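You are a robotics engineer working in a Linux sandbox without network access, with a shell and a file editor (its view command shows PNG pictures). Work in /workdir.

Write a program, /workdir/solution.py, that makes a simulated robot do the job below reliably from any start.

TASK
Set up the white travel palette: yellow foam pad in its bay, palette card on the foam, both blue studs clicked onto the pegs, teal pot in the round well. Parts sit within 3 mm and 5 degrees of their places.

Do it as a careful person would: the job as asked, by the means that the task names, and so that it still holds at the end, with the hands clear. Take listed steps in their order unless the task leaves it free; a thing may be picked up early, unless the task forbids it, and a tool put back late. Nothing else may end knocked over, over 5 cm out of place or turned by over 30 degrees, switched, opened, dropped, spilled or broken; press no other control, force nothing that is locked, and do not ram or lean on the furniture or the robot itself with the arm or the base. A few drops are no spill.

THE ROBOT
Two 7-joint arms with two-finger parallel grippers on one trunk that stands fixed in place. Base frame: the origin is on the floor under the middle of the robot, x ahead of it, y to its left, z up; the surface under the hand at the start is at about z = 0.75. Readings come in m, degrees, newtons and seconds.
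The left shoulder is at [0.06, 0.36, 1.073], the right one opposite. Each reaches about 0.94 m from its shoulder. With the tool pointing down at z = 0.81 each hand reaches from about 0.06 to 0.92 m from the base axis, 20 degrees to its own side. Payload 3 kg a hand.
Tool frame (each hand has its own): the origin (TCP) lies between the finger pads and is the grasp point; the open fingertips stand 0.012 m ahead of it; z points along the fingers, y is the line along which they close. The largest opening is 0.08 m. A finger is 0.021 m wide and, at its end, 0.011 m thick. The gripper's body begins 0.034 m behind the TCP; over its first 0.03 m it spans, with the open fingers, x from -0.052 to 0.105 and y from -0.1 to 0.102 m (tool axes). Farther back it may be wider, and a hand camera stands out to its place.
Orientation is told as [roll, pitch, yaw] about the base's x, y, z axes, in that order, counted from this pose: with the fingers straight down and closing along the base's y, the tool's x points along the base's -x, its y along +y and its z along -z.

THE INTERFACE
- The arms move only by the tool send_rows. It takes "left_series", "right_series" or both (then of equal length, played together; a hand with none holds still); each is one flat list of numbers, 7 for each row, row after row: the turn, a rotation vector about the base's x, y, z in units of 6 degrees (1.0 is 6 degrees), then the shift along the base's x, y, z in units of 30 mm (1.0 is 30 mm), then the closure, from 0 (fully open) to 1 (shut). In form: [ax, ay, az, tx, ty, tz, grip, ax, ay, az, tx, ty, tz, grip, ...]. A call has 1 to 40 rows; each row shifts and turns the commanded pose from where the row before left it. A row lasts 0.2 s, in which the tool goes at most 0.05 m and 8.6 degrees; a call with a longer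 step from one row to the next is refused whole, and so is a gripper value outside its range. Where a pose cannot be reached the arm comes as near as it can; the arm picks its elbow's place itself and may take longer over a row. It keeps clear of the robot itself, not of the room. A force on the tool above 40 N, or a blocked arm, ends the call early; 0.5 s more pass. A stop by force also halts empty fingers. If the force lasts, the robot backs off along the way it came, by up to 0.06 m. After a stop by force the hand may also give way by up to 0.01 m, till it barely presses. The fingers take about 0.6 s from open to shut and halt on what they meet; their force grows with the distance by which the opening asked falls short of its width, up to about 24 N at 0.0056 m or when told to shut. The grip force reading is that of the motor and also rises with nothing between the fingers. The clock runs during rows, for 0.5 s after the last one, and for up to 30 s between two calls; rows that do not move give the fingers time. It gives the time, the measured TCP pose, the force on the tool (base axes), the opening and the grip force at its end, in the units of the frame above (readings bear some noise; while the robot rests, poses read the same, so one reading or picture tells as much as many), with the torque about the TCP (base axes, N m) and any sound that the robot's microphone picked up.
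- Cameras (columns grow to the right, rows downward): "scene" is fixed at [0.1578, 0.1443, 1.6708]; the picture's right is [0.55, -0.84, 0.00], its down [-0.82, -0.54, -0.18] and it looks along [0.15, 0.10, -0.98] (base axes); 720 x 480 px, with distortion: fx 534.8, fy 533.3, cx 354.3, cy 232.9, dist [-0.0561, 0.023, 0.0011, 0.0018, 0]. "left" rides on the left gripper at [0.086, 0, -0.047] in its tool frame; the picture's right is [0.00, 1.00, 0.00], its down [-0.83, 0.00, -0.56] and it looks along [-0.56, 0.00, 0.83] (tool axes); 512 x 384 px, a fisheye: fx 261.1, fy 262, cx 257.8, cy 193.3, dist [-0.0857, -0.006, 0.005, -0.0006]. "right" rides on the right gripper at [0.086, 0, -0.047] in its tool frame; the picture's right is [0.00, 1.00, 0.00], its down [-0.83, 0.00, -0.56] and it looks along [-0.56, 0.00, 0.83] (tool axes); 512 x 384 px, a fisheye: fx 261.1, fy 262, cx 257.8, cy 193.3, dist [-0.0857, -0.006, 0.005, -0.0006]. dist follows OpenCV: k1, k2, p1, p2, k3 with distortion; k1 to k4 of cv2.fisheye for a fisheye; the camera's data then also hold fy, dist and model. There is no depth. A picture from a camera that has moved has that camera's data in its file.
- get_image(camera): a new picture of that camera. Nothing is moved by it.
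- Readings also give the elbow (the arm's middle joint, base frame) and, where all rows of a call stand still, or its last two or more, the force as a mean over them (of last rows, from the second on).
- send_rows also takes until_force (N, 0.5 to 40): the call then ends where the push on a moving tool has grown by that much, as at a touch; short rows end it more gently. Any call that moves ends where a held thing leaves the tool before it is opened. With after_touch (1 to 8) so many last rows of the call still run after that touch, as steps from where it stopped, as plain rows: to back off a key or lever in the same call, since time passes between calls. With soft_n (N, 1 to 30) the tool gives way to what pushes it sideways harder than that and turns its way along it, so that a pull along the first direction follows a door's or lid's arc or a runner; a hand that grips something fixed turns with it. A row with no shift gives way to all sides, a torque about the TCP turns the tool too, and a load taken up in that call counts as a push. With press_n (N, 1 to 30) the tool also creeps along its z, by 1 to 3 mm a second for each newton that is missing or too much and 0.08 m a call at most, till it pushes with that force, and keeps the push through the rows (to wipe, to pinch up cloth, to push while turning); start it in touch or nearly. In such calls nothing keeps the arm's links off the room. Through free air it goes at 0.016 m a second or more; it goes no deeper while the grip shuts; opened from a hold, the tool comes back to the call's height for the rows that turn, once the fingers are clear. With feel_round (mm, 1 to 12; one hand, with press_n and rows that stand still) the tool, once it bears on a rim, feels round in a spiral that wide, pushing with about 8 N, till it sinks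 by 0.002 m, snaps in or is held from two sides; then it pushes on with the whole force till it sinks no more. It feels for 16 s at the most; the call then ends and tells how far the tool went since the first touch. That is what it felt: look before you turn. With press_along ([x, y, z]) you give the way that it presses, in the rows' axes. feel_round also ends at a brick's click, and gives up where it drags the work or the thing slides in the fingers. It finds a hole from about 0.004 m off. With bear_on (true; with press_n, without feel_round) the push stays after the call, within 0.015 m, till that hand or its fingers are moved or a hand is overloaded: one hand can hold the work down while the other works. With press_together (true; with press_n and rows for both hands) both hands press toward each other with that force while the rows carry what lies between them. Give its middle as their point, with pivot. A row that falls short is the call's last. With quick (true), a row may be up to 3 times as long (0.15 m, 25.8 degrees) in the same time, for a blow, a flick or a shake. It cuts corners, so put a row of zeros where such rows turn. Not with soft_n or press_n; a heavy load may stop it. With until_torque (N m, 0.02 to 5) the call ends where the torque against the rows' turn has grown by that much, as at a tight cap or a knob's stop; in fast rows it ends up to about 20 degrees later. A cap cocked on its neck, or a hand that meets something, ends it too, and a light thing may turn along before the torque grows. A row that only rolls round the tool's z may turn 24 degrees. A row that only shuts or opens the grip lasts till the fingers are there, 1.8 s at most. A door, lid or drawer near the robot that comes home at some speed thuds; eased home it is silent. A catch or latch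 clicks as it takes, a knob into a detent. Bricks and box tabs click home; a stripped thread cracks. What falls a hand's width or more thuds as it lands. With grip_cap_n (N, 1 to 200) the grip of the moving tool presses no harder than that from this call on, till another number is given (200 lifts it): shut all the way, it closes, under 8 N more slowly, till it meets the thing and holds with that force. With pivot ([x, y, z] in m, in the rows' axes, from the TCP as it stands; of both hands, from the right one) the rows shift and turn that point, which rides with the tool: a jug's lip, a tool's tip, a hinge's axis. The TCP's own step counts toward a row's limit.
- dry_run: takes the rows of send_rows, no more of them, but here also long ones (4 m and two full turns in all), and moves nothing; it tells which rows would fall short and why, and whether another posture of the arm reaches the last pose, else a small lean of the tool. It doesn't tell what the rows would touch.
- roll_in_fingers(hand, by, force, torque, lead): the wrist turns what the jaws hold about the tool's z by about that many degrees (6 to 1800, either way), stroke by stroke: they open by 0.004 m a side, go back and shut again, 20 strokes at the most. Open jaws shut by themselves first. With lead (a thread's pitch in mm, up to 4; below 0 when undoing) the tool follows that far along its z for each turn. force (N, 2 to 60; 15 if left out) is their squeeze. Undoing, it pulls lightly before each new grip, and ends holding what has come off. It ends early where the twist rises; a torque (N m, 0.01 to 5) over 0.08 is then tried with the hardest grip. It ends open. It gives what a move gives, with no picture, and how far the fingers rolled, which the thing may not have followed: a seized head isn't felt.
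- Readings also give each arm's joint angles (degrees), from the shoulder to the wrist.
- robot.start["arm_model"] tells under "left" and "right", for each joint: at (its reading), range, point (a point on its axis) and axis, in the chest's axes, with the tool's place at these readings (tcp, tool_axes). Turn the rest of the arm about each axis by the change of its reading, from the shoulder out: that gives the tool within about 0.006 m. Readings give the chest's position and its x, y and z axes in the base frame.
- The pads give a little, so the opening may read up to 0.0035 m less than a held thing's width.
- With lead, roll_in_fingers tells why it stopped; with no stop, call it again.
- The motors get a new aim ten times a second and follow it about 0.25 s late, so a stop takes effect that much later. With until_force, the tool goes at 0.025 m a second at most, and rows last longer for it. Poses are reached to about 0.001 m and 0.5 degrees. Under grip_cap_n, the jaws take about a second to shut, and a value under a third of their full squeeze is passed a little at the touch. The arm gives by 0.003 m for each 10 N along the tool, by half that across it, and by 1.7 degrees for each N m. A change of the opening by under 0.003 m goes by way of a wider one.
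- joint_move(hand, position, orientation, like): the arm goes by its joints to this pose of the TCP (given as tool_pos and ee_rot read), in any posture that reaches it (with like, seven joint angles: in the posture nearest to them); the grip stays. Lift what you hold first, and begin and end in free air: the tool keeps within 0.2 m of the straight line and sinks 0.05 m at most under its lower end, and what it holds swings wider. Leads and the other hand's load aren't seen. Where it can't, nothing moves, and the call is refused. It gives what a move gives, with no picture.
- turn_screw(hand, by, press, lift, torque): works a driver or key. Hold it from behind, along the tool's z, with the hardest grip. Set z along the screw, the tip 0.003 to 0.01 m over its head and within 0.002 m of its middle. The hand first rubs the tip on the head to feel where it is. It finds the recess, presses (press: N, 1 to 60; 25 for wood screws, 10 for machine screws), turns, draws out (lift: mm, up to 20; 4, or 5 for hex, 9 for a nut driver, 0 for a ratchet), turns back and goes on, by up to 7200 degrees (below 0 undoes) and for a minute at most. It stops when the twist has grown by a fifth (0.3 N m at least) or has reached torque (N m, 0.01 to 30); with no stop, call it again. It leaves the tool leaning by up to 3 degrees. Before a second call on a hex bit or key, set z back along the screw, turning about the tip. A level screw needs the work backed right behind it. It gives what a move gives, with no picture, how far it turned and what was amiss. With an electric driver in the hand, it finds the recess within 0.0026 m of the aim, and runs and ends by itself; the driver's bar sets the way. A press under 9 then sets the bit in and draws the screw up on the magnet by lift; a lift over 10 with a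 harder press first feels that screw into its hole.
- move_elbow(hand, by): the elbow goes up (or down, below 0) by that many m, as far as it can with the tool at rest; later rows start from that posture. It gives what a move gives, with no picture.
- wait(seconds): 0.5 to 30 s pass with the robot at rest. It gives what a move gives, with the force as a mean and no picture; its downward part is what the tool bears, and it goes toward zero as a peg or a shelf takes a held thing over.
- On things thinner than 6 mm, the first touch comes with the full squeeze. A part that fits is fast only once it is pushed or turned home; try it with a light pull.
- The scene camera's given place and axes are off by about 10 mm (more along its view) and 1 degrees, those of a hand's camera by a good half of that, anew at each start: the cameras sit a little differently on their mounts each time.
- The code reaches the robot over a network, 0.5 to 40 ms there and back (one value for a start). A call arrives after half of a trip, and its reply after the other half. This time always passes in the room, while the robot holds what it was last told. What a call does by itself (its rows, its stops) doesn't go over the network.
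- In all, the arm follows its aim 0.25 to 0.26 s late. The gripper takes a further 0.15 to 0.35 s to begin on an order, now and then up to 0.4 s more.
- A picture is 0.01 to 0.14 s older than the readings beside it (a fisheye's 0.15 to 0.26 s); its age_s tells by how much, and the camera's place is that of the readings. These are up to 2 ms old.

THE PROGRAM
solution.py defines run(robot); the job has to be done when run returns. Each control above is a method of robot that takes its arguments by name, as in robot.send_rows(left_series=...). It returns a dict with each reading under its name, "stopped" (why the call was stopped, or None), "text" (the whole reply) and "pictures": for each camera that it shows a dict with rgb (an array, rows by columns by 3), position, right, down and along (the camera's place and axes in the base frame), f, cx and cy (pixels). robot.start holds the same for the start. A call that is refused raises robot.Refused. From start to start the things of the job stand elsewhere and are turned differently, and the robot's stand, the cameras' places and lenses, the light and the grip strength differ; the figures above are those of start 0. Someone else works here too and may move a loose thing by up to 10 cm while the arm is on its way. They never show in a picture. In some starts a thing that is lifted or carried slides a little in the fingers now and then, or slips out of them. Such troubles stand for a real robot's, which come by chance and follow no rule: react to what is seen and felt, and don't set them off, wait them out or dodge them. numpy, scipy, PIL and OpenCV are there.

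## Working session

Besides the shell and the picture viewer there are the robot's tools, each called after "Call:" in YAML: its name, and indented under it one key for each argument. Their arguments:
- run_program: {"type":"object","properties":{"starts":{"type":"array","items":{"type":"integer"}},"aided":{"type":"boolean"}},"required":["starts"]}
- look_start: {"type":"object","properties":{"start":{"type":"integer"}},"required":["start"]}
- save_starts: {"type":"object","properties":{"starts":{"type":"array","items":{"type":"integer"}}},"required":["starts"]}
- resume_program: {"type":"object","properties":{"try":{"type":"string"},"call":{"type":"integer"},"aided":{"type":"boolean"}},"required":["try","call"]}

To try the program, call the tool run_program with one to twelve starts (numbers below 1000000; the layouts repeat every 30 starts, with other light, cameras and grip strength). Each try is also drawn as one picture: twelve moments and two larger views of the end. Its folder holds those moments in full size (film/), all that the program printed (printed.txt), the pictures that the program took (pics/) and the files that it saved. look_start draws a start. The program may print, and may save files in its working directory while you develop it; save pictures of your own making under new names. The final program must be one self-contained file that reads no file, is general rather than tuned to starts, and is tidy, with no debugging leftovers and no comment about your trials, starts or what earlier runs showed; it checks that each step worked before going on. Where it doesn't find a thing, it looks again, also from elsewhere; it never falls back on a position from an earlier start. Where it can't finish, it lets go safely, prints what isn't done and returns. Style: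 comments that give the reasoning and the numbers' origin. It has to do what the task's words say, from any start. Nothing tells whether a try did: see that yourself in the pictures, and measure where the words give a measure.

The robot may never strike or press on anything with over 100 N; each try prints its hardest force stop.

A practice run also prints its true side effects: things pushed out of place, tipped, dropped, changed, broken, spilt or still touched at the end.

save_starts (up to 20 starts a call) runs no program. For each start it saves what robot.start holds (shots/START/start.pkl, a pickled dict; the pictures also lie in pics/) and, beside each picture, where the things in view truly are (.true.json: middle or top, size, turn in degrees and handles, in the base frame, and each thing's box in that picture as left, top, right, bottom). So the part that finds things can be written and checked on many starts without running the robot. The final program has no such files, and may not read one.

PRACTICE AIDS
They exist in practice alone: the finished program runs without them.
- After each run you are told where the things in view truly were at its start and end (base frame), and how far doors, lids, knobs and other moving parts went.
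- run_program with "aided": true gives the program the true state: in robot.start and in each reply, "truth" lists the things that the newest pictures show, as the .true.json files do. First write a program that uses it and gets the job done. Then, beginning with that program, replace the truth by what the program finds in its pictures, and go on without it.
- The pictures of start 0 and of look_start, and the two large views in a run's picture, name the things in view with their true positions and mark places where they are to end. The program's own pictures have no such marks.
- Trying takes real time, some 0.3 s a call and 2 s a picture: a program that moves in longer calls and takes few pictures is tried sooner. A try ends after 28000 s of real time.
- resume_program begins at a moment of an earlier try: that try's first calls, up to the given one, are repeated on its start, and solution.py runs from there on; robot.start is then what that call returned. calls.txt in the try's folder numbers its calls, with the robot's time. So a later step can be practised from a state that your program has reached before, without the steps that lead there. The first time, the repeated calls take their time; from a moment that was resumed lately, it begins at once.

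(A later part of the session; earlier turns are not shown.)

Call:
run_program:
  starts: [1020,1021,1022,1023,1024,1025,1026,1027,1028,1029,1030,1031]

```text
start 1020: the program ran to its end; ended at 576 s after 311 calls; force stops 2, the hardest at 40 N; side effects: none; picture: runs/030_start1020/film.png
truly, at the start (base frame, m): travel palette middle [0.34, 0.151, 0.761], turned 95.0 degrees; yellow foam pad middle [0.295, 0.429, 0.761], turned -175.0 degrees; palette card middle [0.428, 0.476, 0.75], turned 0.0 degrees; teal water pot middle [0.47, 0.171, 0.766], turned -63.0 degrees; blue press stud middle [0.444, 0.341, 0.757], turned 100.0 degrees; blue press stud middle [0.425, 0.083, 0.757], turned 59.0 degrees; model altar middle [0.547, 0.102, 0.766], turned -120.0 degrees; model barrel middle [0.506, 0.001, 0.77], turned -92.0 degrees; model tower middle [0.637, 0.113, 0.788], turned -92.0 degrees; model wall middle [0.604, 0.022, 0.77], turned -68.0 degrees; work mat middle [0.574, 0.021, 0.751], turned -92.0 degrees; model crate middle [0.526, -0.073, 0.767], turned -80.0 degrees; model pillar middle [0.636, -0.067, 0.779], turned -67.0 degrees; pad rest middle [0.35, 0.37, 0.757], turned -89.0 degrees; palette lid middle [0.6, 0.365, 0.756], turned -89.0 degrees; round battlement middle [0.14, 0.628, 0.749], turned 0.0 degrees
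truly, at the end (base frame, m): travel palette middle [0.34, 0.152, 0.761], turned 95.0 degrees; yellow foam pad middle [0.342, 0.131, 0.761], turned 95.0 degrees; palette card middle [0.342, 0.131, 0.764], turned -85.0 degrees; teal water pot middle [0.333, 0.23, 0.771], turned -54.0 degrees; blue press stud middle [0.347, 0.067, 0.772], turned 60.0 degrees; blue press stud middle [0.336, 0.194, 0.772], turned 56.0 degrees; pad rest middle [0.35, 0.371, 0.757], turned -89.0 degrees; model altar middle [0.547, 0.102, 0.766], turned -120.0 degrees; model barrel middle [0.506, 0.001, 0.77], turned -92.0 degrees; bottle cap middle [0.545, -0.265, 0.808], turned -82.0 degrees; work mat middle [0.574, 0.021, 0.751], turned -92.0 degrees; light flesh paint bottle middle [0.545, -0.265, 0.784], turned -82.0 degrees; model tower middle [0.637, 0.113, 0.788], turned -92.0 degrees; model crate middle [0.526, -0.073, 0.767], turned -80.0 degrees; model wall middle [0.604, 0.022, 0.77], turned -68.0 degrees; palette lid middle [0.6, 0.365, 0.756], turned -89.0 degrees

start 1021: the program ran to its end; ended at 441 s after 237 calls; force stops 0; side effects: none; picture: runs/030_start1021/film.png
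truly, at the start (base frame, m): travel palette middle [0.691, 0.206, 0.761], turned 76.0 degrees; yellow foam pad middle [0.816, 0.412, 0.761], turned -19.0 degrees; palette card middle [0.889, 0.341, 0.761], turned 101.0 degrees; teal water pot middle [0.81, 0.231, 0.765], turned -5.0 degrees; blue press stud middle [0.663, 0.04, 0.757], turned 144.0 degrees; blue press stud middle [0.621, 0.36, 0.757], turned 145.0 degrees; pad rest middle [0.7, 0.442, 0.757], turned -90.0 degrees; model barrel middle [0.878, 0.038, 0.77], turned -90.0 degrees; model crate middle [0.9, -0.035, 0.767], turned -78.0 degrees; bottle cap middle [0.895, -0.215, 0.808], turned -82.0 degrees
truly, at the end (base frame, m): travel palette middle [0.69, 0.206, 0.761], turned 76.0 degrees; yellow foam pad middle [0.684, 0.185, 0.761], turned -104.0 degrees; palette card middle [0.684, 0.184, 0.764], turned 76.0 degrees; teal water pot middle [0.71, 0.283, 0.771], turned -12.0 degrees; blue press stud middle [0.7, 0.247, 0.772], turned 161.0 degrees; blue press stud middle [0.67, 0.123, 0.772], turned 132.0 degrees; pad rest middle [0.7, 0.442, 0.757], turned -90.0 degrees; model altar middle [0.915, 0.14, 0.766], turned -118.0 degrees; model barrel middle [0.878, 0.038, 0.77], turned -90.0 degrees; work mat middle [0.945, 0.06, 0.751], turned -90.0 degrees; model tower middle [1.005, 0.155, 0.788], turned -90.0 degrees; model crate middle [0.9, -0.035, 0.767], turned -78.0 degrees; model wall middle [0.975, 0.062, 0.77], turned -66.0 degrees; palette lid middle [0.996, 0.409, 0.756], turned -89.0 degrees
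truly, parts that move: top desk drawer unit drawer slides from 0 (shut) to 315 (open) mm: 0 at the start, 0 to 0 on the way, 0 at the end; second desk drawer unit drawer slides from 0 (shut) to 315 (open) mm: 0 at the start, 0 to 0 on the way, 0 at the end; third desk drawer unit drawer slides from 0 (shut) to 315 (open) mm: 0 at the start, 0 to 0 on the way, 0 at the end

start 1022: the program ran to its end; ended at 606 s after 336 calls; force stops 0; side effects: none; picture: runs/030_start1022/film.png
truly, at the start (base frame, m): travel palette middle [0.598, 0.113, 0.761], turned -108.0 degrees; yellow foam pad middle [0.686, 0.392, 0.767], turned -45.0 degrees; palette card middle [0.74, 0.293, 0.75], turned 88.0 degrees; teal water pot middle [0.652, -0.04, 0.765], turned -63.0 degrees; blue press stud middle [0.637, 0.425, 0.757], turned 3.0 degrees; blue press stud middle [0.706, 0.015, 0.757], turned -67.0 degrees; round battlement middle [0.44, 0.578, 0.749], turned 0.0 degrees; pad rest middle [0.65, 0.342, 0.757], turned -90.0 degrees; short castle wall middle [0.442, 0.678, 0.761], turned 94.0 degrees; blue capped turret middle [0.364, 0.64, 0.761], turned 0.0 degrees; gate pier middle [0.368, 0.71, 0.767], turned 7.0 degrees; model barrel middle [0.828, -0.062, 0.77], turned -90.0 degrees
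truly, at the end (base frame, m): travel palette middle [0.598, 0.113, 0.761], turned -108.0 degrees; yellow foam pad middle [0.605, 0.133, 0.761], turned -108.0 degrees; palette card middle [0.605, 0.133, 0.764], turned 72.0 degrees; teal water pot middle [0.573, 0.039, 0.771], turned -59.0 degrees; blue press stud middle [0.625, 0.195, 0.772], turned -32.0 degrees; blue press stud middle [0.585, 0.073, 0.772], turned -69.0 degrees; pad rest middle [0.65, 0.342, 0.757], turned -90.0 degrees; model altar middle [0.865, 0.04, 0.766], turned -118.0 degrees; model barrel middle [0.828, -0.062, 0.77], turned -90.0 degrees; work mat middle [0.895, -0.04, 0.751], turned -90.0 degrees; model crate middle [0.85, -0.135, 0.767], turned -78.0 degrees; model tower middle [0.955, 0.055, 0.788], turned -90.0 degrees; model wall middle [0.925, -0.038, 0.77], turned -66.0 degrees; palette lid middle [0.9, 0.315, 0.756], turned -89.0 degrees
truly, parts that move: top desk drawer unit drawer slides from 0 (shut) to 315 (open) mm: 0 at the start, 0 to 0 on the way, 0 at the end; second desk drawer unit drawer slides from 0 (shut) to 315 (open) mm: 0 at the start, 0 to 0 on the way, 0 at the end; third desk drawer unit drawer slides from 0 (shut) to 315 (open) mm: 0 at the start, 0 to 0 on the way, 0 at the end

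start 1023: the program ran to its end; ended at 683 s after 351 calls; force stops 0; side effects: none; picture: runs/030_start1023/film.png
truly, at the start (base frame, m): travel palette middle [0.65, 0.108, 0.761], turned -85.0 degrees; yellow foam pad middle [0.872, 0.176, 0.764], turned -79.0 degrees; palette card middle [0.846, 0.202, 0.758], turned -151.0 degrees; teal water pot middle [0.786, 0.031, 0.765], turned 33.0 degrees; blue press stud middle [0.807, 0.304, 0.757], turned 50.0 degrees; blue press stud middle [0.743, 0.187, 0.757], turned 2.0 degrees; model barrel middle [0.878, -0.062, 0.77], turned -90.0 degrees; pad rest middle [0.7, 0.342, 0.757], turned -90.0 degrees; model crate middle [0.9, -0.135, 0.767], turned -78.0 degrees; bottle cap middle [0.895, -0.315, 0.808], turned -82.0 degrees; light flesh paint bottle middle [0.895, -0.315, 0.784], turned -82.0 degrees; model altar middle [0.915, 0.04, 0.766], turned -118.0 degrees; round battlement middle [0.49, 0.578, 0.749], turned 0.0 degrees; work mat middle [0.945, -0.04, 0.751], turned -90.0 degrees; model wall middle [0.975, -0.038, 0.77], turned -66.0 degrees
truly, at the end (base frame, m): travel palette middle [0.652, 0.108, 0.761], turned -85.0 degrees; yellow foam pad middle [0.65, 0.131, 0.761], turned -85.0 degrees; palette card middle [0.648, 0.13, 0.765], turned 95.0 degrees; teal water pot middle [0.659, 0.03, 0.771], turned 16.0 degrees; blue press stud middle [0.655, 0.066, 0.772], turned 33.0 degrees; blue press stud middle [0.644, 0.194, 0.772], turned 8.0 degrees; pad rest middle [0.7, 0.342, 0.757], turned -90.0 degrees; model altar middle [0.915, 0.04, 0.766], turned -118.0 degrees; model barrel middle [0.878, -0.062, 0.77], turned -90.0 degrees; work mat middle [0.945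, -0.04, 0.751], turned -90.0 degrees; model crate middle [0.9, -0.135, 0.767], turned -78.0 degrees; model tower middle [1.005, 0.055, 0.788], turned -90.0 degrees; model wall middle [0.975, -0.038, 0.77], turned -66.0 degrees
truly, parts that move: top desk drawer unit drawer slides from 0 (shut) to 315 (open) mm: 0 at the start, 0 to 0 on the way, 0 at the end; second desk drawer unit drawer slides from 0 (shut) to 315 (open) mm: 0 at the start, 0 to 0 on the way, 0 at the end

start 1024: the program ran to its end; ended at 404 s after 222 calls; force stops 0; side effects: none; picture: runs/030_start1024/film.png
truly, at the start (base frame, m): travel palette middle [0.363, 0.104, 0.761], turned -82.0 degrees; yellow foam pad middle [0.441, 0.434, 0.761], turned 42.0 degrees; palette card middle [0.484, 0.215, 0.75], turned 81.0 degrees; teal water pot middle [0.472, 0.102, 0.765], turned 9.0 degrees; blue press stud middle [0.373, 0.258, 0.757], turned -54.0 degrees; blue press stud middle [0.387, -0.054, 0.757], turned 170.0 degrees; model tower middle [0.705, 0.055, 0.788], turned -90.0 degrees; model altar middle [0.615, 0.04, 0.766], turned -118.0 degrees; model wall middle [0.675, -0.038, 0.77], turned -66.0 degrees; model barrel middle [0.578, -0.062, 0.77], turned -90.0 degrees; work mat middle [0.645, -0.04, 0.751], turned -90.0 degrees; model pillar middle [0.71, -0.125, 0.779], turned -65.0 degrees; model crate middle [0.6, -0.135, 0.767], turned -78.0 degrees; pad rest middle [0.406, 0.348, 0.757], turned -94.0 degrees; bottle cap middle [0.595, -0.315, 0.808], turned -82.0 degrees; palette lid middle [0.65, 0.315, 0.756], turned -89.0 degrees
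truly, at the end (base frame, m): travel palette middle [0.363, 0.105, 0.761], turned -82.0 degrees; yellow foam pad middle [0.359, 0.127, 0.761], turned -82.0 degrees; palette card middle [0.359, 0.127, 0.764], turned 98.0 degrees; teal water pot middle [0.375, 0.027, 0.771], turned 2.0 degrees; blue press stud middle [0.35, 0.19, 0.772], turned -60.0 degrees; blue press stud middle [0.369, 0.064, 0.772], turned 171.0 degrees; pad rest middle [0.406, 0.348, 0.757], turned -94.0 degrees; bottle cap middle [0.595, -0.315, 0.808], turned -82.0 degrees; model altar middle [0.615, 0.04, 0.766], turned -118.0 degrees; model barrel middle [0.578, -0.062, 0.77], turned -90.0 degrees; light flesh paint bottle middle [0.595, -0.315, 0.784], turned -82.0 degrees; work mat middle [0.645, -0.04, 0.751], turned -90.0 degrees; model tower middle [0.705, 0.055, 0.788], turned -90.0 degrees; model crate middle [0.6, -0.135, 0.767], turned -78.0 degrees; model wall middle [0.675, -0.038, 0.77], turned -66.0 degrees; palette lid middle [0.65, 0.315, 0.756], turned -89.0 degrees

start 1025: the program ran to its end; ended at 584 s after 329 calls; force stops 0; side effects: none; picture: runs/030_start1025/film.png
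truly, at the start (base frame, m): travel palette middle [0.62, 0.176, 0.761], turned -90.0 degrees; yellow foam pad middle [0.597, 0.431, 0.753], turned -174.0 degrees; palette card middle [0.787, 0.368, 0.757], turned -112.0 degrees; teal water pot middle [0.679, -0.068, 0.765], turned -32.0 degrees; blue press stud middle [0.727, 0.249, 0.757], turned 44.0 degrees; blue press stud middle [0.77, 0.15, 0.757], turned 169.0 degrees; round battlement middle [0.44, 0.578, 0.749], turned 0.0 degrees; pad rest middle [0.65, 0.342, 0.757], turned -90.0 degrees; blue capped turret middle [0.364, 0.64, 0.761], turned 0.0 degrees; short castle wall middle [0.442, 0.678, 0.761], turned 94.0 degrees; model barrel middle [0.828, -0.062, 0.77], turned -90.0 degrees; gate pier middle [0.368, 0.71, 0.767], turned 7.0 degrees; model crate middle [0.85, -0.135, 0.767], turned -78.0 degrees; model altar middle [0.865, 0.04, 0.766], turned -118.0 degrees
truly, at the end (base frame, m): travel palette middle [0.619, 0.176, 0.761], turned -90.0 degrees; yellow foam pad middle [0.62, 0.198, 0.761], turned 90.0 degrees; palette card middle [0.619, 0.198, 0.764], turned -90.0 degrees; teal water pot middle [0.62, 0.097, 0.771], turned -25.0 degrees; blue press stud middle [0.619, 0.262, 0.772], turned 37.0 degrees; blue press stud middle [0.619, 0.134, 0.772], turned 170.0 degrees; pad rest middle [0.65, 0.342, 0.757], turned -90.0 degrees; model altar middle [0.865, 0.04, 0.766], turned -118.0 degrees; model barrel middle [0.828, -0.062, 0.77], turned -90.0 degrees; model tower middle [0.955, 0.055, 0.788], turned -90.0 degrees; work mat middle [0.895, -0.04, 0.751], turned -90.0 degrees; palette lid middle [0.946, 0.297, 0.756], turned -83.0 degrees; model wall middle [0.925, -0.038, 0.77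], turned -66.0 degrees
truly, parts that move: third desk drawer unit drawer slides from 0 (shut) to 315 (open) mm: 0 at the start, 0 to 0 on the way, 0 at the end; top desk drawer unit drawer slides from 0 (shut) to 315 (open) mm: 0 at the start, 0 to 0 on the way, 0 at the end; second desk drawer unit drawer slides from 0 (shut) to 315 (open) mm: 0 at the start, 0 to 0 on the way, 0 at the end

start 1026: the program ran to its end; ended at 447 s after 257 calls; force stops 0; side effects: none; picture: runs/030_start1026/film.png
truly, at the start (base frame, m): travel palette middle [0.629, 0.164, 0.761], turned -88.0 degrees; yellow foam pad middle [0.768, 0.196, 0.754], turned 152.0 degrees; palette card middle [0.758, 0.207, 0.75], turned -72.0 degrees; teal water pot middle [0.759, 0.035, 0.765], turned 127.0 degrees; blue press stud middle [0.588, 0.387, 0.757], turned -173.0 degrees; blue press stud middle [0.626, 0.317, 0.757], turned 100.0 degrees; model barrel middle [0.878, -0.012, 0.77], turned -90.0 degrees; pad rest middle [0.7, 0.392, 0.757], turned -90.0 degrees; model crate middle [0.9, -0.085, 0.767], turned -78.0 degrees; round battlement middle [0.49, 0.628, 0.749], turned 0.0 degrees; bottle cap middle [0.895, -0.265, 0.808], turned -82.0 degrees; model altar middle [0.915, 0.09, 0.766], turned -118.0 degrees; work mat middle [0.945, 0.01, 0.751], turned -90.0 degrees; blue capped turret middle [0.414, 0.69, 0.761], turned 0.0 degrees; model wall middle [0.975, 0.012, 0.77], turned -66.0 degrees; light flesh paint bottle middle [0.895, -0.265, 0.784], turned -82.0 degrees
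truly, at the end (base frame, m): travel palette middle [0.629, 0.164, 0.761], turned -88.0 degrees; yellow foam pad middle [0.627, 0.187, 0.761], turned 92.0 degrees; palette card middle [0.628, 0.188, 0.764], turned -88.0 degrees; teal water pot middle [0.631, 0.085, 0.771], turned 122.0 degrees; blue press stud middle [0.625, 0.25, 0.772], turned 175.0 degrees; blue press stud middle [0.63, 0.122, 0.772], turned 90.0 degrees; pad rest middle [0.7, 0.392, 0.757], turned -90.0 degrees; model altar middle [0.915, 0.09, 0.766], turned -118.0 degrees; model barrel middle [0.878, -0.012, 0.77], turned -90.0 degrees; work mat middle [0.945, 0.01, 0.751], turned -90.0 degrees; model crate middle [0.9, -0.085, 0.767], turned -78.0 degrees
truly, parts that move: top desk drawer unit drawer slides from 0 (shut) to 315 (open) mm: 0 at the start, 0 to 0 on the way, 0 at the end; second desk drawer unit drawer slides from 0 (shut) to 315 (open) mm: 0 at the start, 0 to 0 on the way, 0 at the end; third desk drawer unit drawer slides from 0 (shut) to 315 (open) mm: 0 at the start, 0 to 0 on the way, 0 at the end

start 1027: the program ran to its end; ended at 536 s after 291 calls; force stops 0; side effects: none; picture: runs/030_start1027/film.png
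truly, at the start (base frame, m): travel palette middle [0.697, 0.094, 0.761], turned -98.0 degrees; yellow foam pad middle [0.767, 0.313, 0.767], turned -176.0 degrees; palette card middle [0.799, 0.393, 0.758], turned -69.0 degrees; teal water pot middle [0.785, 0.119, 0.765], turned 112.0 degrees; blue press stud middle [0.691, 0.24, 0.757], turned 98.0 degrees; blue press stud middle [0.831, 0.013, 0.757], turned -137.0 degrees; pad rest middle [0.715, 0.347, 0.757], turned -89.0 degrees; round battlement middle [0.54, 0.578, 0.749], turned 0.0 degrees; model barrel middle [0.928, -0.062, 0.77], turned -90.0 degrees; blue capped turret middle [0.464, 0.64, 0.761], turned 0.0 degrees; castle base middle [0.29, 0.645, 0.752], turned 0.0 degrees; model crate middle [0.95, -0.135, 0.767], turned -78.0 degrees; model altar middle [0.965, 0.04, 0.766], turned -118.0 degrees
truly, at the end (base frame, m): travel palette middle [0.697, 0.095, 0.761], turned -98.0 degrees; yellow foam pad middle [0.7, 0.116, 0.761], turned 81.0 degrees; palette card middle [0.699, 0.118, 0.764], turned -99.0 degrees; teal water pot middle [0.685, 0.017, 0.771], turned 103.0 degrees; blue press stud middle [0.709, 0.18, 0.772], turned 96.0 degrees; blue press stud middle [0.69, 0.053, 0.772], turned -175.0 degrees; pad rest middle [0.715, 0.347, 0.757], turned -89.0 degrees; model altar middle [0.965, 0.04, 0.766], turned -118.0 degrees; work mat middle [0.995, -0.04, 0.751], turned -90.0 degrees; model tower middle [1.055, 0.055, 0.788], turned -90.0 degrees; model wall middle [1.025, -0.038, 0.77], turned -66.0 degrees; palette lid middle [1.0, 0.315, 0.756], turned -89.0 degrees
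truly, parts that move: top desk drawer unit drawer slides from 0 (shut) to 315 (open) mm: 0 at the start, 0 to 0 on the way, 0 at the end; second desk drawer unit drawer slides from 0 (shut) to 315 (open) mm: 0 at the start, 0 to 0 on the way, 0 at the end; third desk drawer unit drawer slides from 0 (shut) to 315 (open) mm: 0 at the start, 0 to 0 on the way, 0 at the end

start 1028: the program ran to its end; ended at 406 s after 233 calls; force stops 0; side effects: none; picture: runs/030_start1028/film.png
truly, at the start (base frame, m): travel palette middle [0.623, 0.167, 0.761], turned -88.0 degrees; yellow foam pad middle [0.811, 0.372, 0.761], turned -85.0 degrees; palette card middle [0.736, 0.142, 0.75], turned -119.0 degrees; teal water pot middle [0.578, -0.03, 0.765], turned -168.0 degrees; blue press stud middle [0.54, 0.241, 0.757], turned -32.0 degrees; blue press stud middle [0.745, 0.264, 0.757], turned 160.0 degrees; pad rest middle [0.65, 0.342, 0.757], turned -90.0 degrees; round battlement middle [0.44, 0.578, 0.749], turned 0.0 degrees; model barrel middle [0.828, -0.062, 0.77], turned -90.0 degrees; model altar middle [0.865, 0.04, 0.766], turned -118.0 degrees; model crate middle [0.85, -0.135, 0.767], turned -78.0 degrees; blue capped turret middle [0.364, 0.64, 0.761], turned 0.0 degrees; short castle wall middle [0.442, 0.678, 0.761], turned 94.0 degrees; work mat middle [0.895, -0.04, 0.751], turned -90.0 degrees; model wall middle [0.925, -0.038, 0.77], turned -66.0 degrees
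truly, at the end (base frame, m): travel palette middle [0.623, 0.168, 0.761], turned -88.0 degrees; yellow foam pad middle [0.622, 0.191, 0.761], turned -88.0 degrees; palette card middle [0.622, 0.19, 0.764], turned -88.0 degrees; teal water pot middle [0.625, 0.089, 0.771], turned -157.0 degrees; blue press stud middle [0.62, 0.254, 0.772], turned -30.0 degrees; blue press stud middle [0.624, 0.126, 0.772], turned 154.0 degrees; pad rest middle [0.65, 0.342, 0.757], turned -90.0 degrees; model altar middle [0.865, 0.04, 0.766], turned -118.0 degrees; model barrel middle [0.828, -0.062, 0.77], turned -90.0 degrees; model tower middle [0.955, 0.055, 0.788], turned -90.0 degrees; work mat middle [0.895, -0.04, 0.751], turned -90.0 degrees; palette lid middle [0.94, 0.315, 0.756], turned -83.0 degrees; model wall middle [0.925, -0.038, 0.77], turned -66.0 degrees
truly, parts that move: top desk drawer unit drawer slides from 0 (shut) to 315 (open) mm: 0 at the start, 0 to 0 on the way, 0 at the end; second desk drawer unit drawer slides from 0 (shut) to 315 (open) mm: 0 at the start, 0 to 0 on the way, 0 at the end; third desk drawer unit drawer slides from 0 (shut) to 315 (open) mm: 0 at the start, 0 to 0 on the way, 0 at the end

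start 1029: the program ran to its end; ended at 426 s after 217 calls; force stops 0; side effects: none; picture: runs/030_start1029/film.png
truly, at the start (base frame, m): travel palette middle [0.602, 0.209, 0.761], turned -82.0 degrees; yellow foam pad middle [0.703, 0.486, 0.767], turned 112.0 degrees; palette card middle [0.761, 0.422, 0.763], turned -168.0 degrees; teal water pot middle [0.73, 0.182, 0.765], turned 46.0 degrees; blue press stud middle [0.738, 0.311, 0.757], turned -12.0 degrees; blue press stud middle [0.657, 0.348, 0.757], turned 22.0 degrees; round battlement middle [0.44, 0.678, 0.749], turned 0.0 degrees
truly, at the end (base frame, m): travel palette middle [0.602, 0.209, 0.761], turned -82.0 degrees; yellow foam pad middle [0.599, 0.23, 0.761], turned 98.0 degrees; palette card middle [0.606, 0.228, 0.765], turned 101.0 degrees; teal water pot middle [0.73, 0.182, 0.765], turned 46.0 degrees; blue press stud middle [0.738, 0.311, 0.757], turned -12.0 degrees; blue press stud middle [0.657, 0.348, 0.757], turned 22.0 degrees; model barrel middle [0.828, 0.038, 0.77], turned -90.0 degrees
truly, parts that move: top desk drawer unit drawer slides from 0 (shut) to 315 (open) mm: 0 at the start, 0 to 0 on the way, 0 at the end; second desk drawer unit drawer slides from 0 (shut) to 315 (open) mm: 0 at the start, 0 to 0 on the way, 0 at the end; third desk drawer unit drawer slides from 0 (shut) to 315 (open) mm: 0 at the start, 0 to 0 on the way, 0 at the end
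Not done: card on the foam, stud on the outer peg, stud on the inner peg, pot in the well. Reason: Stuck('the next part is not to be found')

start 1030: the program ran to its end; ended at 457 s after 265 calls; force stops 0; side effects: none; picture: runs/030_start1030/film.png
truly, at the start (base frame, m): travel palette middle [0.595, 0.19, 0.761], turned -91.0 degrees; yellow foam pad middle [0.826, 0.327, 0.765], turned -164.0 degrees; palette card middle [0.808, 0.219, 0.759], turned 173.0 degrees; teal water pot middle [0.684, 0.133, 0.765], turned 122.0 degrees; blue press stud middle [0.743, 0.118, 0.757], turned -159.0 degrees; blue press stud middle [0.58, 0.462, 0.757], turned -74.0 degrees; pad rest middle [0.65, 0.392, 0.757], turned -90.0 degrees; model barrel middle [0.828, -0.012, 0.77], turned -90.0 degrees; model crate middle [0.85, -0.085, 0.767], turned -78.0 degrees; bottle cap middle [0.845, -0.265, 0.808], turned -82.0 degrees; light flesh paint bottle middle [0.845, -0.265, 0.784], turned -82.0 degrees; round battlement middle [0.44, 0.628, 0.749], turned 0.0 degrees; work mat middle [0.895, 0.01, 0.751], turned -90.0 degrees; model altar middle [0.865, 0.09, 0.766], turned -118.0 degrees; model wall middle [0.925, 0.012, 0.77], turned -66.0 degrees; model pillar middle [0.96, -0.075, 0.779], turned -65.0 degrees
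truly, at the end (base frame, m): travel palette middle [0.595, 0.189, 0.761], turned -91.0 degrees; yellow foam pad middle [0.595, 0.212, 0.761], turned 90.0 degrees; palette card middle [0.595, 0.211, 0.764], turned 90.0 degrees; teal water pot middle [0.594, 0.11, 0.771], turned 115.0 degrees; blue press stud middle [0.595, 0.147, 0.772], turned -150.0 degrees; blue press stud middle [0.596, 0.275, 0.772], turned -82.0 degrees; pad rest middle [0.65, 0.392, 0.757], turned -90.0 degrees; model altar middle [0.865, 0.09, 0.766], turned -118.0 degrees; model barrel middle [0.828, -0.012, 0.77], turned -90.0 degrees; work mat middle [0.895, 0.01, 0.751], turned -90.0 degrees; model tower middle [0.955, 0.105, 0.788], turned -90.0 degrees; model crate middle [0.85, -0.085, 0.767], turned -78.0 degrees
truly, parts that move: top desk drawer unit drawer slides from 0 (shut) to 315 (open) mm: 0 at the start, 0 to 0 on the way, 0 at the end; second desk drawer unit drawer slides from 0 (shut) to 315 (open) mm: 0 at the start, 0 to 0 on the way, 0 at the end; third desk drawer unit drawer slides from 0 (shut) to 315 (open) mm: 0 at the start, 0 to 0 on the way, 0 at the end

start 1031: the program ran to its end; ended at 533 s after 292 calls; force stops 0; side effects: none; picture: runs/030_start1031/film.png
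truly, at the start (base frame, m): travel palette middle [0.585, 0.099, 0.761], turned -87.0 degrees; yellow foam pad middle [0.702, 0.302, 0.767], turned -71.0 degrees; palette card middle [0.816, 0.165, 0.762], turned -13.0 degrees; teal water pot middle [0.685, 0.101, 0.765], turned -176.0 degrees; blue press stud middle [0.702, 0.198, 0.757], turned -144.0 degrees; blue press stud middle [0.769, 0.355, 0.757], turned -96.0 degrees; pad rest middle [0.643, 0.325, 0.757], turned -115.0 degrees; round battlement middle [0.44, 0.578, 0.749], turned 0.0 degrees; bottle cap middle [0.845, -0.315, 0.808], turned -82.0 degrees; model crate middle [0.85, -0.135, 0.767], turned -78.0 degrees; model barrel middle [0.828, -0.062, 0.77], turned -90.0 degrees; light flesh paint bottle middle [0.845, -0.315, 0.784], turned -82.0 degrees; short castle wall middle [0.442, 0.678, 0.761], turned 94.0 degrees; blue capped turret middle [0.364, 0.64, 0.761], turned 0.0 degrees; work mat middle [0.895, -0.04, 0.751], turned -90.0 degrees; gate pier middle [0.368, 0.71, 0.767], turned 7.0 degrees
truly, at the end (base frame, m): travel palette middle [0.585, 0.099, 0.761], turned -87.0 degrees; yellow foam pad middle [0.583, 0.121, 0.761], turned -87.0 degrees; palette card middle [0.584, 0.121, 0.764], turned -87.0 degrees; teal water pot middle [0.588, 0.02, 0.771], turned 54.0 degrees; blue press stud middle [0.58, 0.185, 0.772], turned -140.0 degrees; blue press stud middle [0.587, 0.057, 0.772], turned -125.0 degrees; pad rest middle [0.643, 0.325, 0.757], turned -115.0 degrees; model barrel middle [0.828, -0.062, 0.77], turned -90.0 degrees; model altar middle [0.865, 0.04, 0.766], turned -118.0 degrees; work mat middle [0.895, -0.04, 0.751], turned -90.0 degrees; model tower middle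 [0.955, 0.055, 0.788], turned -90.0 degrees
truly, parts that move: top desk drawer unit drawer slides from 0 (shut) to 315 (open) mm: 0 at the start, 0 to 0 on the way, 0 at the end; second desk drawer unit drawer slides from 0 (shut) to 315 (open) mm: 0 at the start, 0 to 0 on the way, 0 at the end
```

View /workdir/runs/030_start1029/film.png

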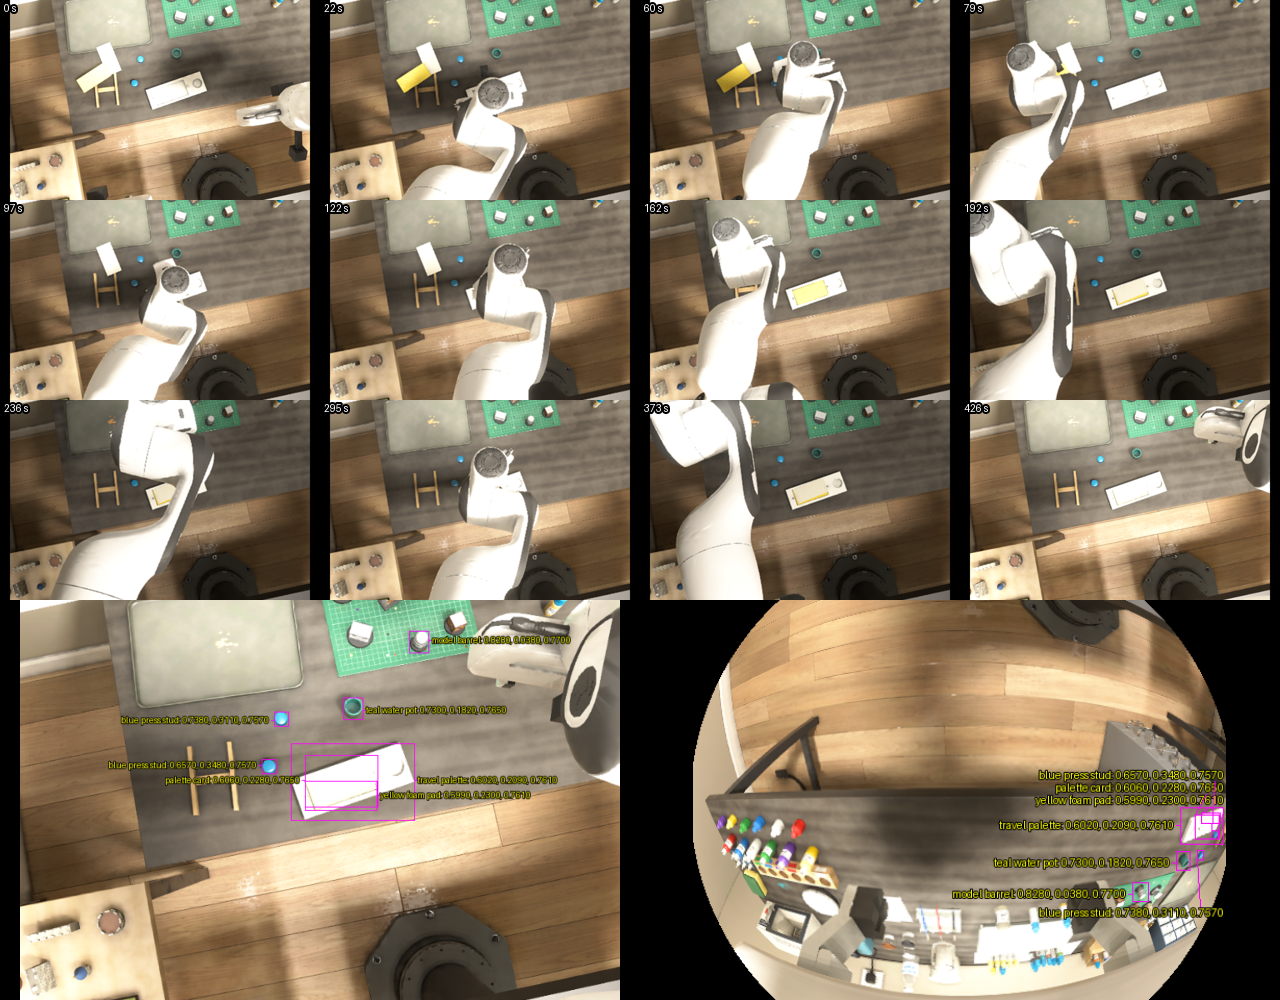

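```bash
cd /workdir; ls runs/030_start1029 | head; ls runs/030_start1029/pics | wc -l; ls runs/030_start1029/pics | head -6; head -c 900 runs/030_start1029/calls.txt; echo; cat runs/030_start1029/pics/$(ls runs/030_start1029/pics | grep json | sed -n 10p) | head -c 900; cat dev/mont.py; cat dev/off.py | head -70
```

```text
calls.txt
film
film.png
pics
printed.txt
solution.py
176
000_left.json
000_left.png
000_right.json
000_right.png
000_scene.json
000_scene.png
1 3.9 s send_rows
2 6.7 s send_rows
3 6.7 s get_image
4 11.5 s send_rows
5 11.6 s get_image
6 14.9 s send_rows
7 14.9 s get_image
8 18.3 s send_rows
9 18.3 s get_image
10 21.9 s send_rows
11 21.9 s get_image
12 25.3 s send_rows
13 25.4 s get_image
14 27.8 s send_rows
15 27.8 s get_image
16 30.1 s send_rows
17 30.2 s get_image
18 35.4 s send_rows
19 35.4 s get_image
20 37.5 s send_rows
21 37.6 s get_image
22 39.9 s send_rows
23 39.9 s get_image
24 48.9 s send_rows
25 51.6 s send_rows
26 59.6 s send_rows
27 60.7 s send_rows
28 62.5 s send_rows
29 65.8 s send_rows
30 65.9 s get_image
31 69.8 s send_rows
32 69.9 s get_image
33 73.6 s send_rows
34 73.7 s get_image
35 75.1 s send_rows
36 79.0 s send_rows
37 79.1 s get_image
38 81.5 s send_rows
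39 82.2 s send_rows
40 83.5 s send_rows
41 85.5 s send_rows
42 86.8 s send_rows
43 86.8 s get_image
44 91.2 s send_rows
45 91.2 s get_image
46 93.6 s se
{"position": [0.8108, 0.2598, 1.0512], "right": [0.0155, -0.9999, -0.0007], "down": [-0.8268, -0.0131, 0.5624], "along": [-0.5623, -0.0082, -0.8269], "f": 261.1, "cx": 257.8, "cy": 193.3, "fy": 262.0, "dist": [-0.0857, -0.006, 0.005, -0.0006], "model": "fisheye", "age_s": 0.154}import sys
from PIL import Image, ImageDraw
out=sys.argv[1]; cols=int(sys.argv[2]); sc=float(sys.argv[3]); fs=sys.argv[4:]
ims=[Image.open(f).convert('RGB') for f in fs]
w=int(512*sc);h=int(384*sc)
M=Image.new('RGB',(w*cols,h*((len(ims)+cols-1)//cols)))
for i,im in enumerate(ims):
    im=im.resize((w,h),Image.BICUBIC); ImageDraw.Draw(im).text((3,3),fs[i].split('/')[-1],fill=(255,0,0)); M.paste(im,((i%cols)*w,(i//cols)*h))
M.save(out)
# offline harness
import sys,glob,pickle,types,time,numpy as np,cv2
np.set_printoptions(suppress=True,linewidth=200,precision=2)
for f in sorted(glob.glob('/workdir/src/*.py')): exec(compile(open(f).read(),f,'exec'))
FILES=sorted(glob.glob('/workdir/runs/01[01]_start*/data.pkl'))
def load(f):
    D=pickle.load(open(f,'rb')); v0=D['views'][0]
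    arm=types.SimpleNamespace(p=v0['p'],R=v0['R'],width=.08,held=None)
    eye=Eye(types.SimpleNamespace(start={'pictures':{'left':v0['pic']}}),arm)
    V=[]
    for v in D['views']:
        arm.p,arm.R=v['p'],v['R']; w=View(eye,v['pic']['rgb']); w.tag=v['tag']; V.append(w)
    return eye,V,D['seen'],int(f.split('start')[1].split('/')[0])
def draw(view,things,box=None,zoom=1):
    im=cv2.resize(view.rgb.astype(np.uint8),None,fx=zoom,fy=zoom,interpolation=cv2.INTER_CUBIC)
    for t in things:
        for _,pts,*_ in t.kind.edges(t.local(view.place)):
            for u in view.project(t.at(pts)): cv2.circle(im,tuple(int(round(a)) for a in (u+.5)*zoom-.5),1,(255,0,0),-1)
    if box is not None:
        c=((view.project(things[0].middle)+.5)*zoom).astype(int); im=cv2.getRectSubPix(im,(box,box) if np.isscalar(box) else box,tuple(map(float,c)))
    return im
def show(ims,cols,out='/workdir/dev/v.png'):
    ims=list(ims)
    while len(ims)%cols: ims.append(ims[0]*0)
    cv2.imwrite(out,np.vstack([np.hstack(ims[i:i+cols]) for i in range(0,len(ims),cols)])[...,::-1])
def calibrated(f):
    eye,V,seen,n=load(f); t=seen['travel palette']
    pal=Thing(PALETTE,[t['centre'][0]+.003,t['centre'][1]-.002,.75],turn(UP,t['yaw']+1))
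    pal=fit(pal,V[2:6],(20,20,0,0,0,10),(24,24,12,6,3),mount_freedom=(8,8,8,1,1,1))
    pal=fit(pal,V[1:],(20,20,0,0,0,10),(6,3,3),mount_freedom=(8,8,8,1,1,1))
    eye.balance(V[2:6],pal.at(oblong(.26,.13,40)[0]))
    for v in V: v.layers={}
    return eye,V,seen,n,pal
def ortho(v,c,yaw,z,w,h,res):
    u,t=np.meshgrid(np.arange(-w/2,w/2,res),-np.arange(-h/2,h/2,res))
    X=np.stack([u,t,0*u],-1)@turn(UP,yaw).T+[c[0],c[1],z]
    px=v.project(X).astype(np.float32)
    return cv2.remap(v.rgb,px[...,0],px[...,1],cv2.INTER_CUBIC).clip(0,255).astype(np.uint8)

NAMES={'palette':['travel palette'],'foam pad':['yellow foam pad'],'card':['palette card'],'stud':['stud0','stud1'],'pot':['teal water pot'],'pad rest':['pad rest'],'lid':['palette lid'],'cutting mat':['work mat']}
def err(t,seen):
    c=[seen[k] for k in NAMES[t.kind.name] if k in seen]
    if not c: return np.full(3,999.),0,0
    tr=min(c,key=lambda a:np.linalg.norm(np.array(a['centre'])-t.middle))
    return (t.middle-tr['centre'])*1000, 0 if t.kind.is_round else wrap(bearing(t.R[:,0])-tr['yaw']-(90 if t.kind is REST else 0),180), tr['tilt']

def loadrun(run):
    D=pickle.load(open(f'/workdir/runs/{run}/data.pkl','rb'))['views']; v0=D[0]
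    arm=types.SimpleNamespace(p=v0['p'],R=v0['R'],width=.08,held=None)
    eye=Eye(types.SimpleNamespace(start={'pictures':{'left':v0['pic']}}),arm)
    eye.mount=Thing(None,*D[-1]['mount']); eye.cast=D[-1]['cast']; V=[]
    for v in D:
        h=v.get('held'); arm.held=h and Thing({k.name:k for k in (FOAM,CARD,STUD,POT)}[h[0]],h[1],h[2])
        arm.p,arm.R,arm.width=v['p'],v['R'],v['width']; w=View(eye,v['pic']['rgb']); w.tag=v['tag']; w.truth=v['truth']; V.append(w)
    return V
TN={PALETTE:'travel palette',FOAM:'yellow foam pad',CARD:'palette card',STUD:'blue press stud',POT:'teal water pot',REST:'pad rest',LID:'palette lid'}
def true(view,kind,near=None):
    c=[a for a in view.truth if a['name']==TN[kind]]
    if not c: return None
    a=min(c,key=lambda a:np.linalg.norm(np.array(a['centre'])-(view.tool.p if near is None else near)))
    p=np.array(a['centre'])-UP*kind.height/2
    if kind is PALETTE: p[2]=.75
    return Thing(kind,p,turn(UP,a['yaw']))
```

```bash
cd /workdir && awk '$3!="" {printf "%s:%s%s ", $1,$2,($4=="get_image"?"P":"")}' runs/030_start1029/calls.txt | cut -c560-1150; echo; ls runs/030_start1029/pics | grep png | tr '\n' ' ' | cut -c1-1200
```

```text
8:138.1 69:138.2P 70:141.9 71:141.9P 72:145.9 73:145.9P 74:149.2 75:152.4 76:152.4P 77:155.7 78:157.0 79:158.4 80:160.1 81:162.4 82:163.3 83:164.7 84:164.7P 85:169.8 86:171.1 87:172.5 88:173.4 89:177.0 90:177.0P 91:181.0 92:181.0P 93:184.4 94:184.4P 95:187.2 96:187.2P 97:189.4 98:189.4P 99:191.6 100:191.7P 101:196.8 102:196.8P 103:199.2 104:199.2P 105:201.6 106:201.6P 107:212.0 108:212.1P 109:215.8 110:215.8P 111:219.8 112:219.8P 113:221.3 114:222.1 115:223.4 116:223.4P 117:226.8 118:226.8P 119:230.8 120:230.8P 121:233.8 122:233.8P 123:236.2 124:236.2P 125:238.6 126:238.6P 127:243.8 1

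000_left.png 000_right.png 000_scene.png 004_left.png 006_left.png 009_left.png 011_left.png 014_left.png 016_left.png 019_left.png 021_left.png 024_left.png 026_left.png 028_left.png 038_left.png 040_left.png 043_left.png 047_left.png 054_left.png 057_left.png 072_left.png 075_left.png 077_left.png 086_left.png 089_left.png 091_left.png 095_left.png 104_left.png 111_left.png 114_left.png 116_left.png 118_left.png 120_left.png 123_left.png 125_left.png 127_left.png 129_left.png 132_left.png 134_left.png 136_left.png 141_left.png 143_left.png 145_left.png 147_left.png 150_left.png 152_left.png 154_left.png 156_left.png 158_left.png 161_left.png 163_left.png 165_left.png 167_left.png 169_left.png 172_left.png 174_left.png 176_left.png 178_left.png 181_left.png 183_left.png 185_left.png 192_left.png 194_left.png 196_left.png 198_left.png 201_left.png 203_left.png 205_left.png 207_left.png 209_left.png 212_left.png 214_left.png 216_left.png 218_left.png 220_left.png 222_left.png 225_left.png 227_left.png 229_left.png 231_left.png 234_left.png 236_left.png 238_left.png 240_left.png 242_left.png 244_left.png 246_left.png 249_left.png 
```

```bash
cd /workdir/runs/030_start1029/pics && python3 ../../../dev/mont.py /workdir/dev/v.png 3 1 077_left.png 086_left.png 089_left.png 091_left.png 095_left.png 104_left.png 111_left.png 114_left.png 116_left.png; cat 104_left.json; echo; cat 111_left.json
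```

```text
{"position": [0.6776, 0.4052, 0.8406], "right": [-0.2023, 0.9792, 0.009], "down": [0.8232, 0.165, 0.5433], "along": [0.5305, 0.1173, -0.8395], "f": 261.1, "cx": 257.8, "cy": 193.3, "fy": 262.0, "dist": [-0.0857, -0.006, 0.005, -0.0006], "model": "fisheye", "age_s": 0.183}
{"position": [0.6629, 0.2011, 0.908], "right": [-0.0961, -0.9953, -0.0015], "down": [-0.8225, 0.0786, 0.5633], "along": [-0.5606, 0.0555, -0.8263], "f": 261.1, "cx": 257.8, "cy": 193.3, "fy": 262.0, "dist": [-0.0857, -0.006, 0.005, -0.0006], "model": "fisheye", "age_s": 0.153}
```

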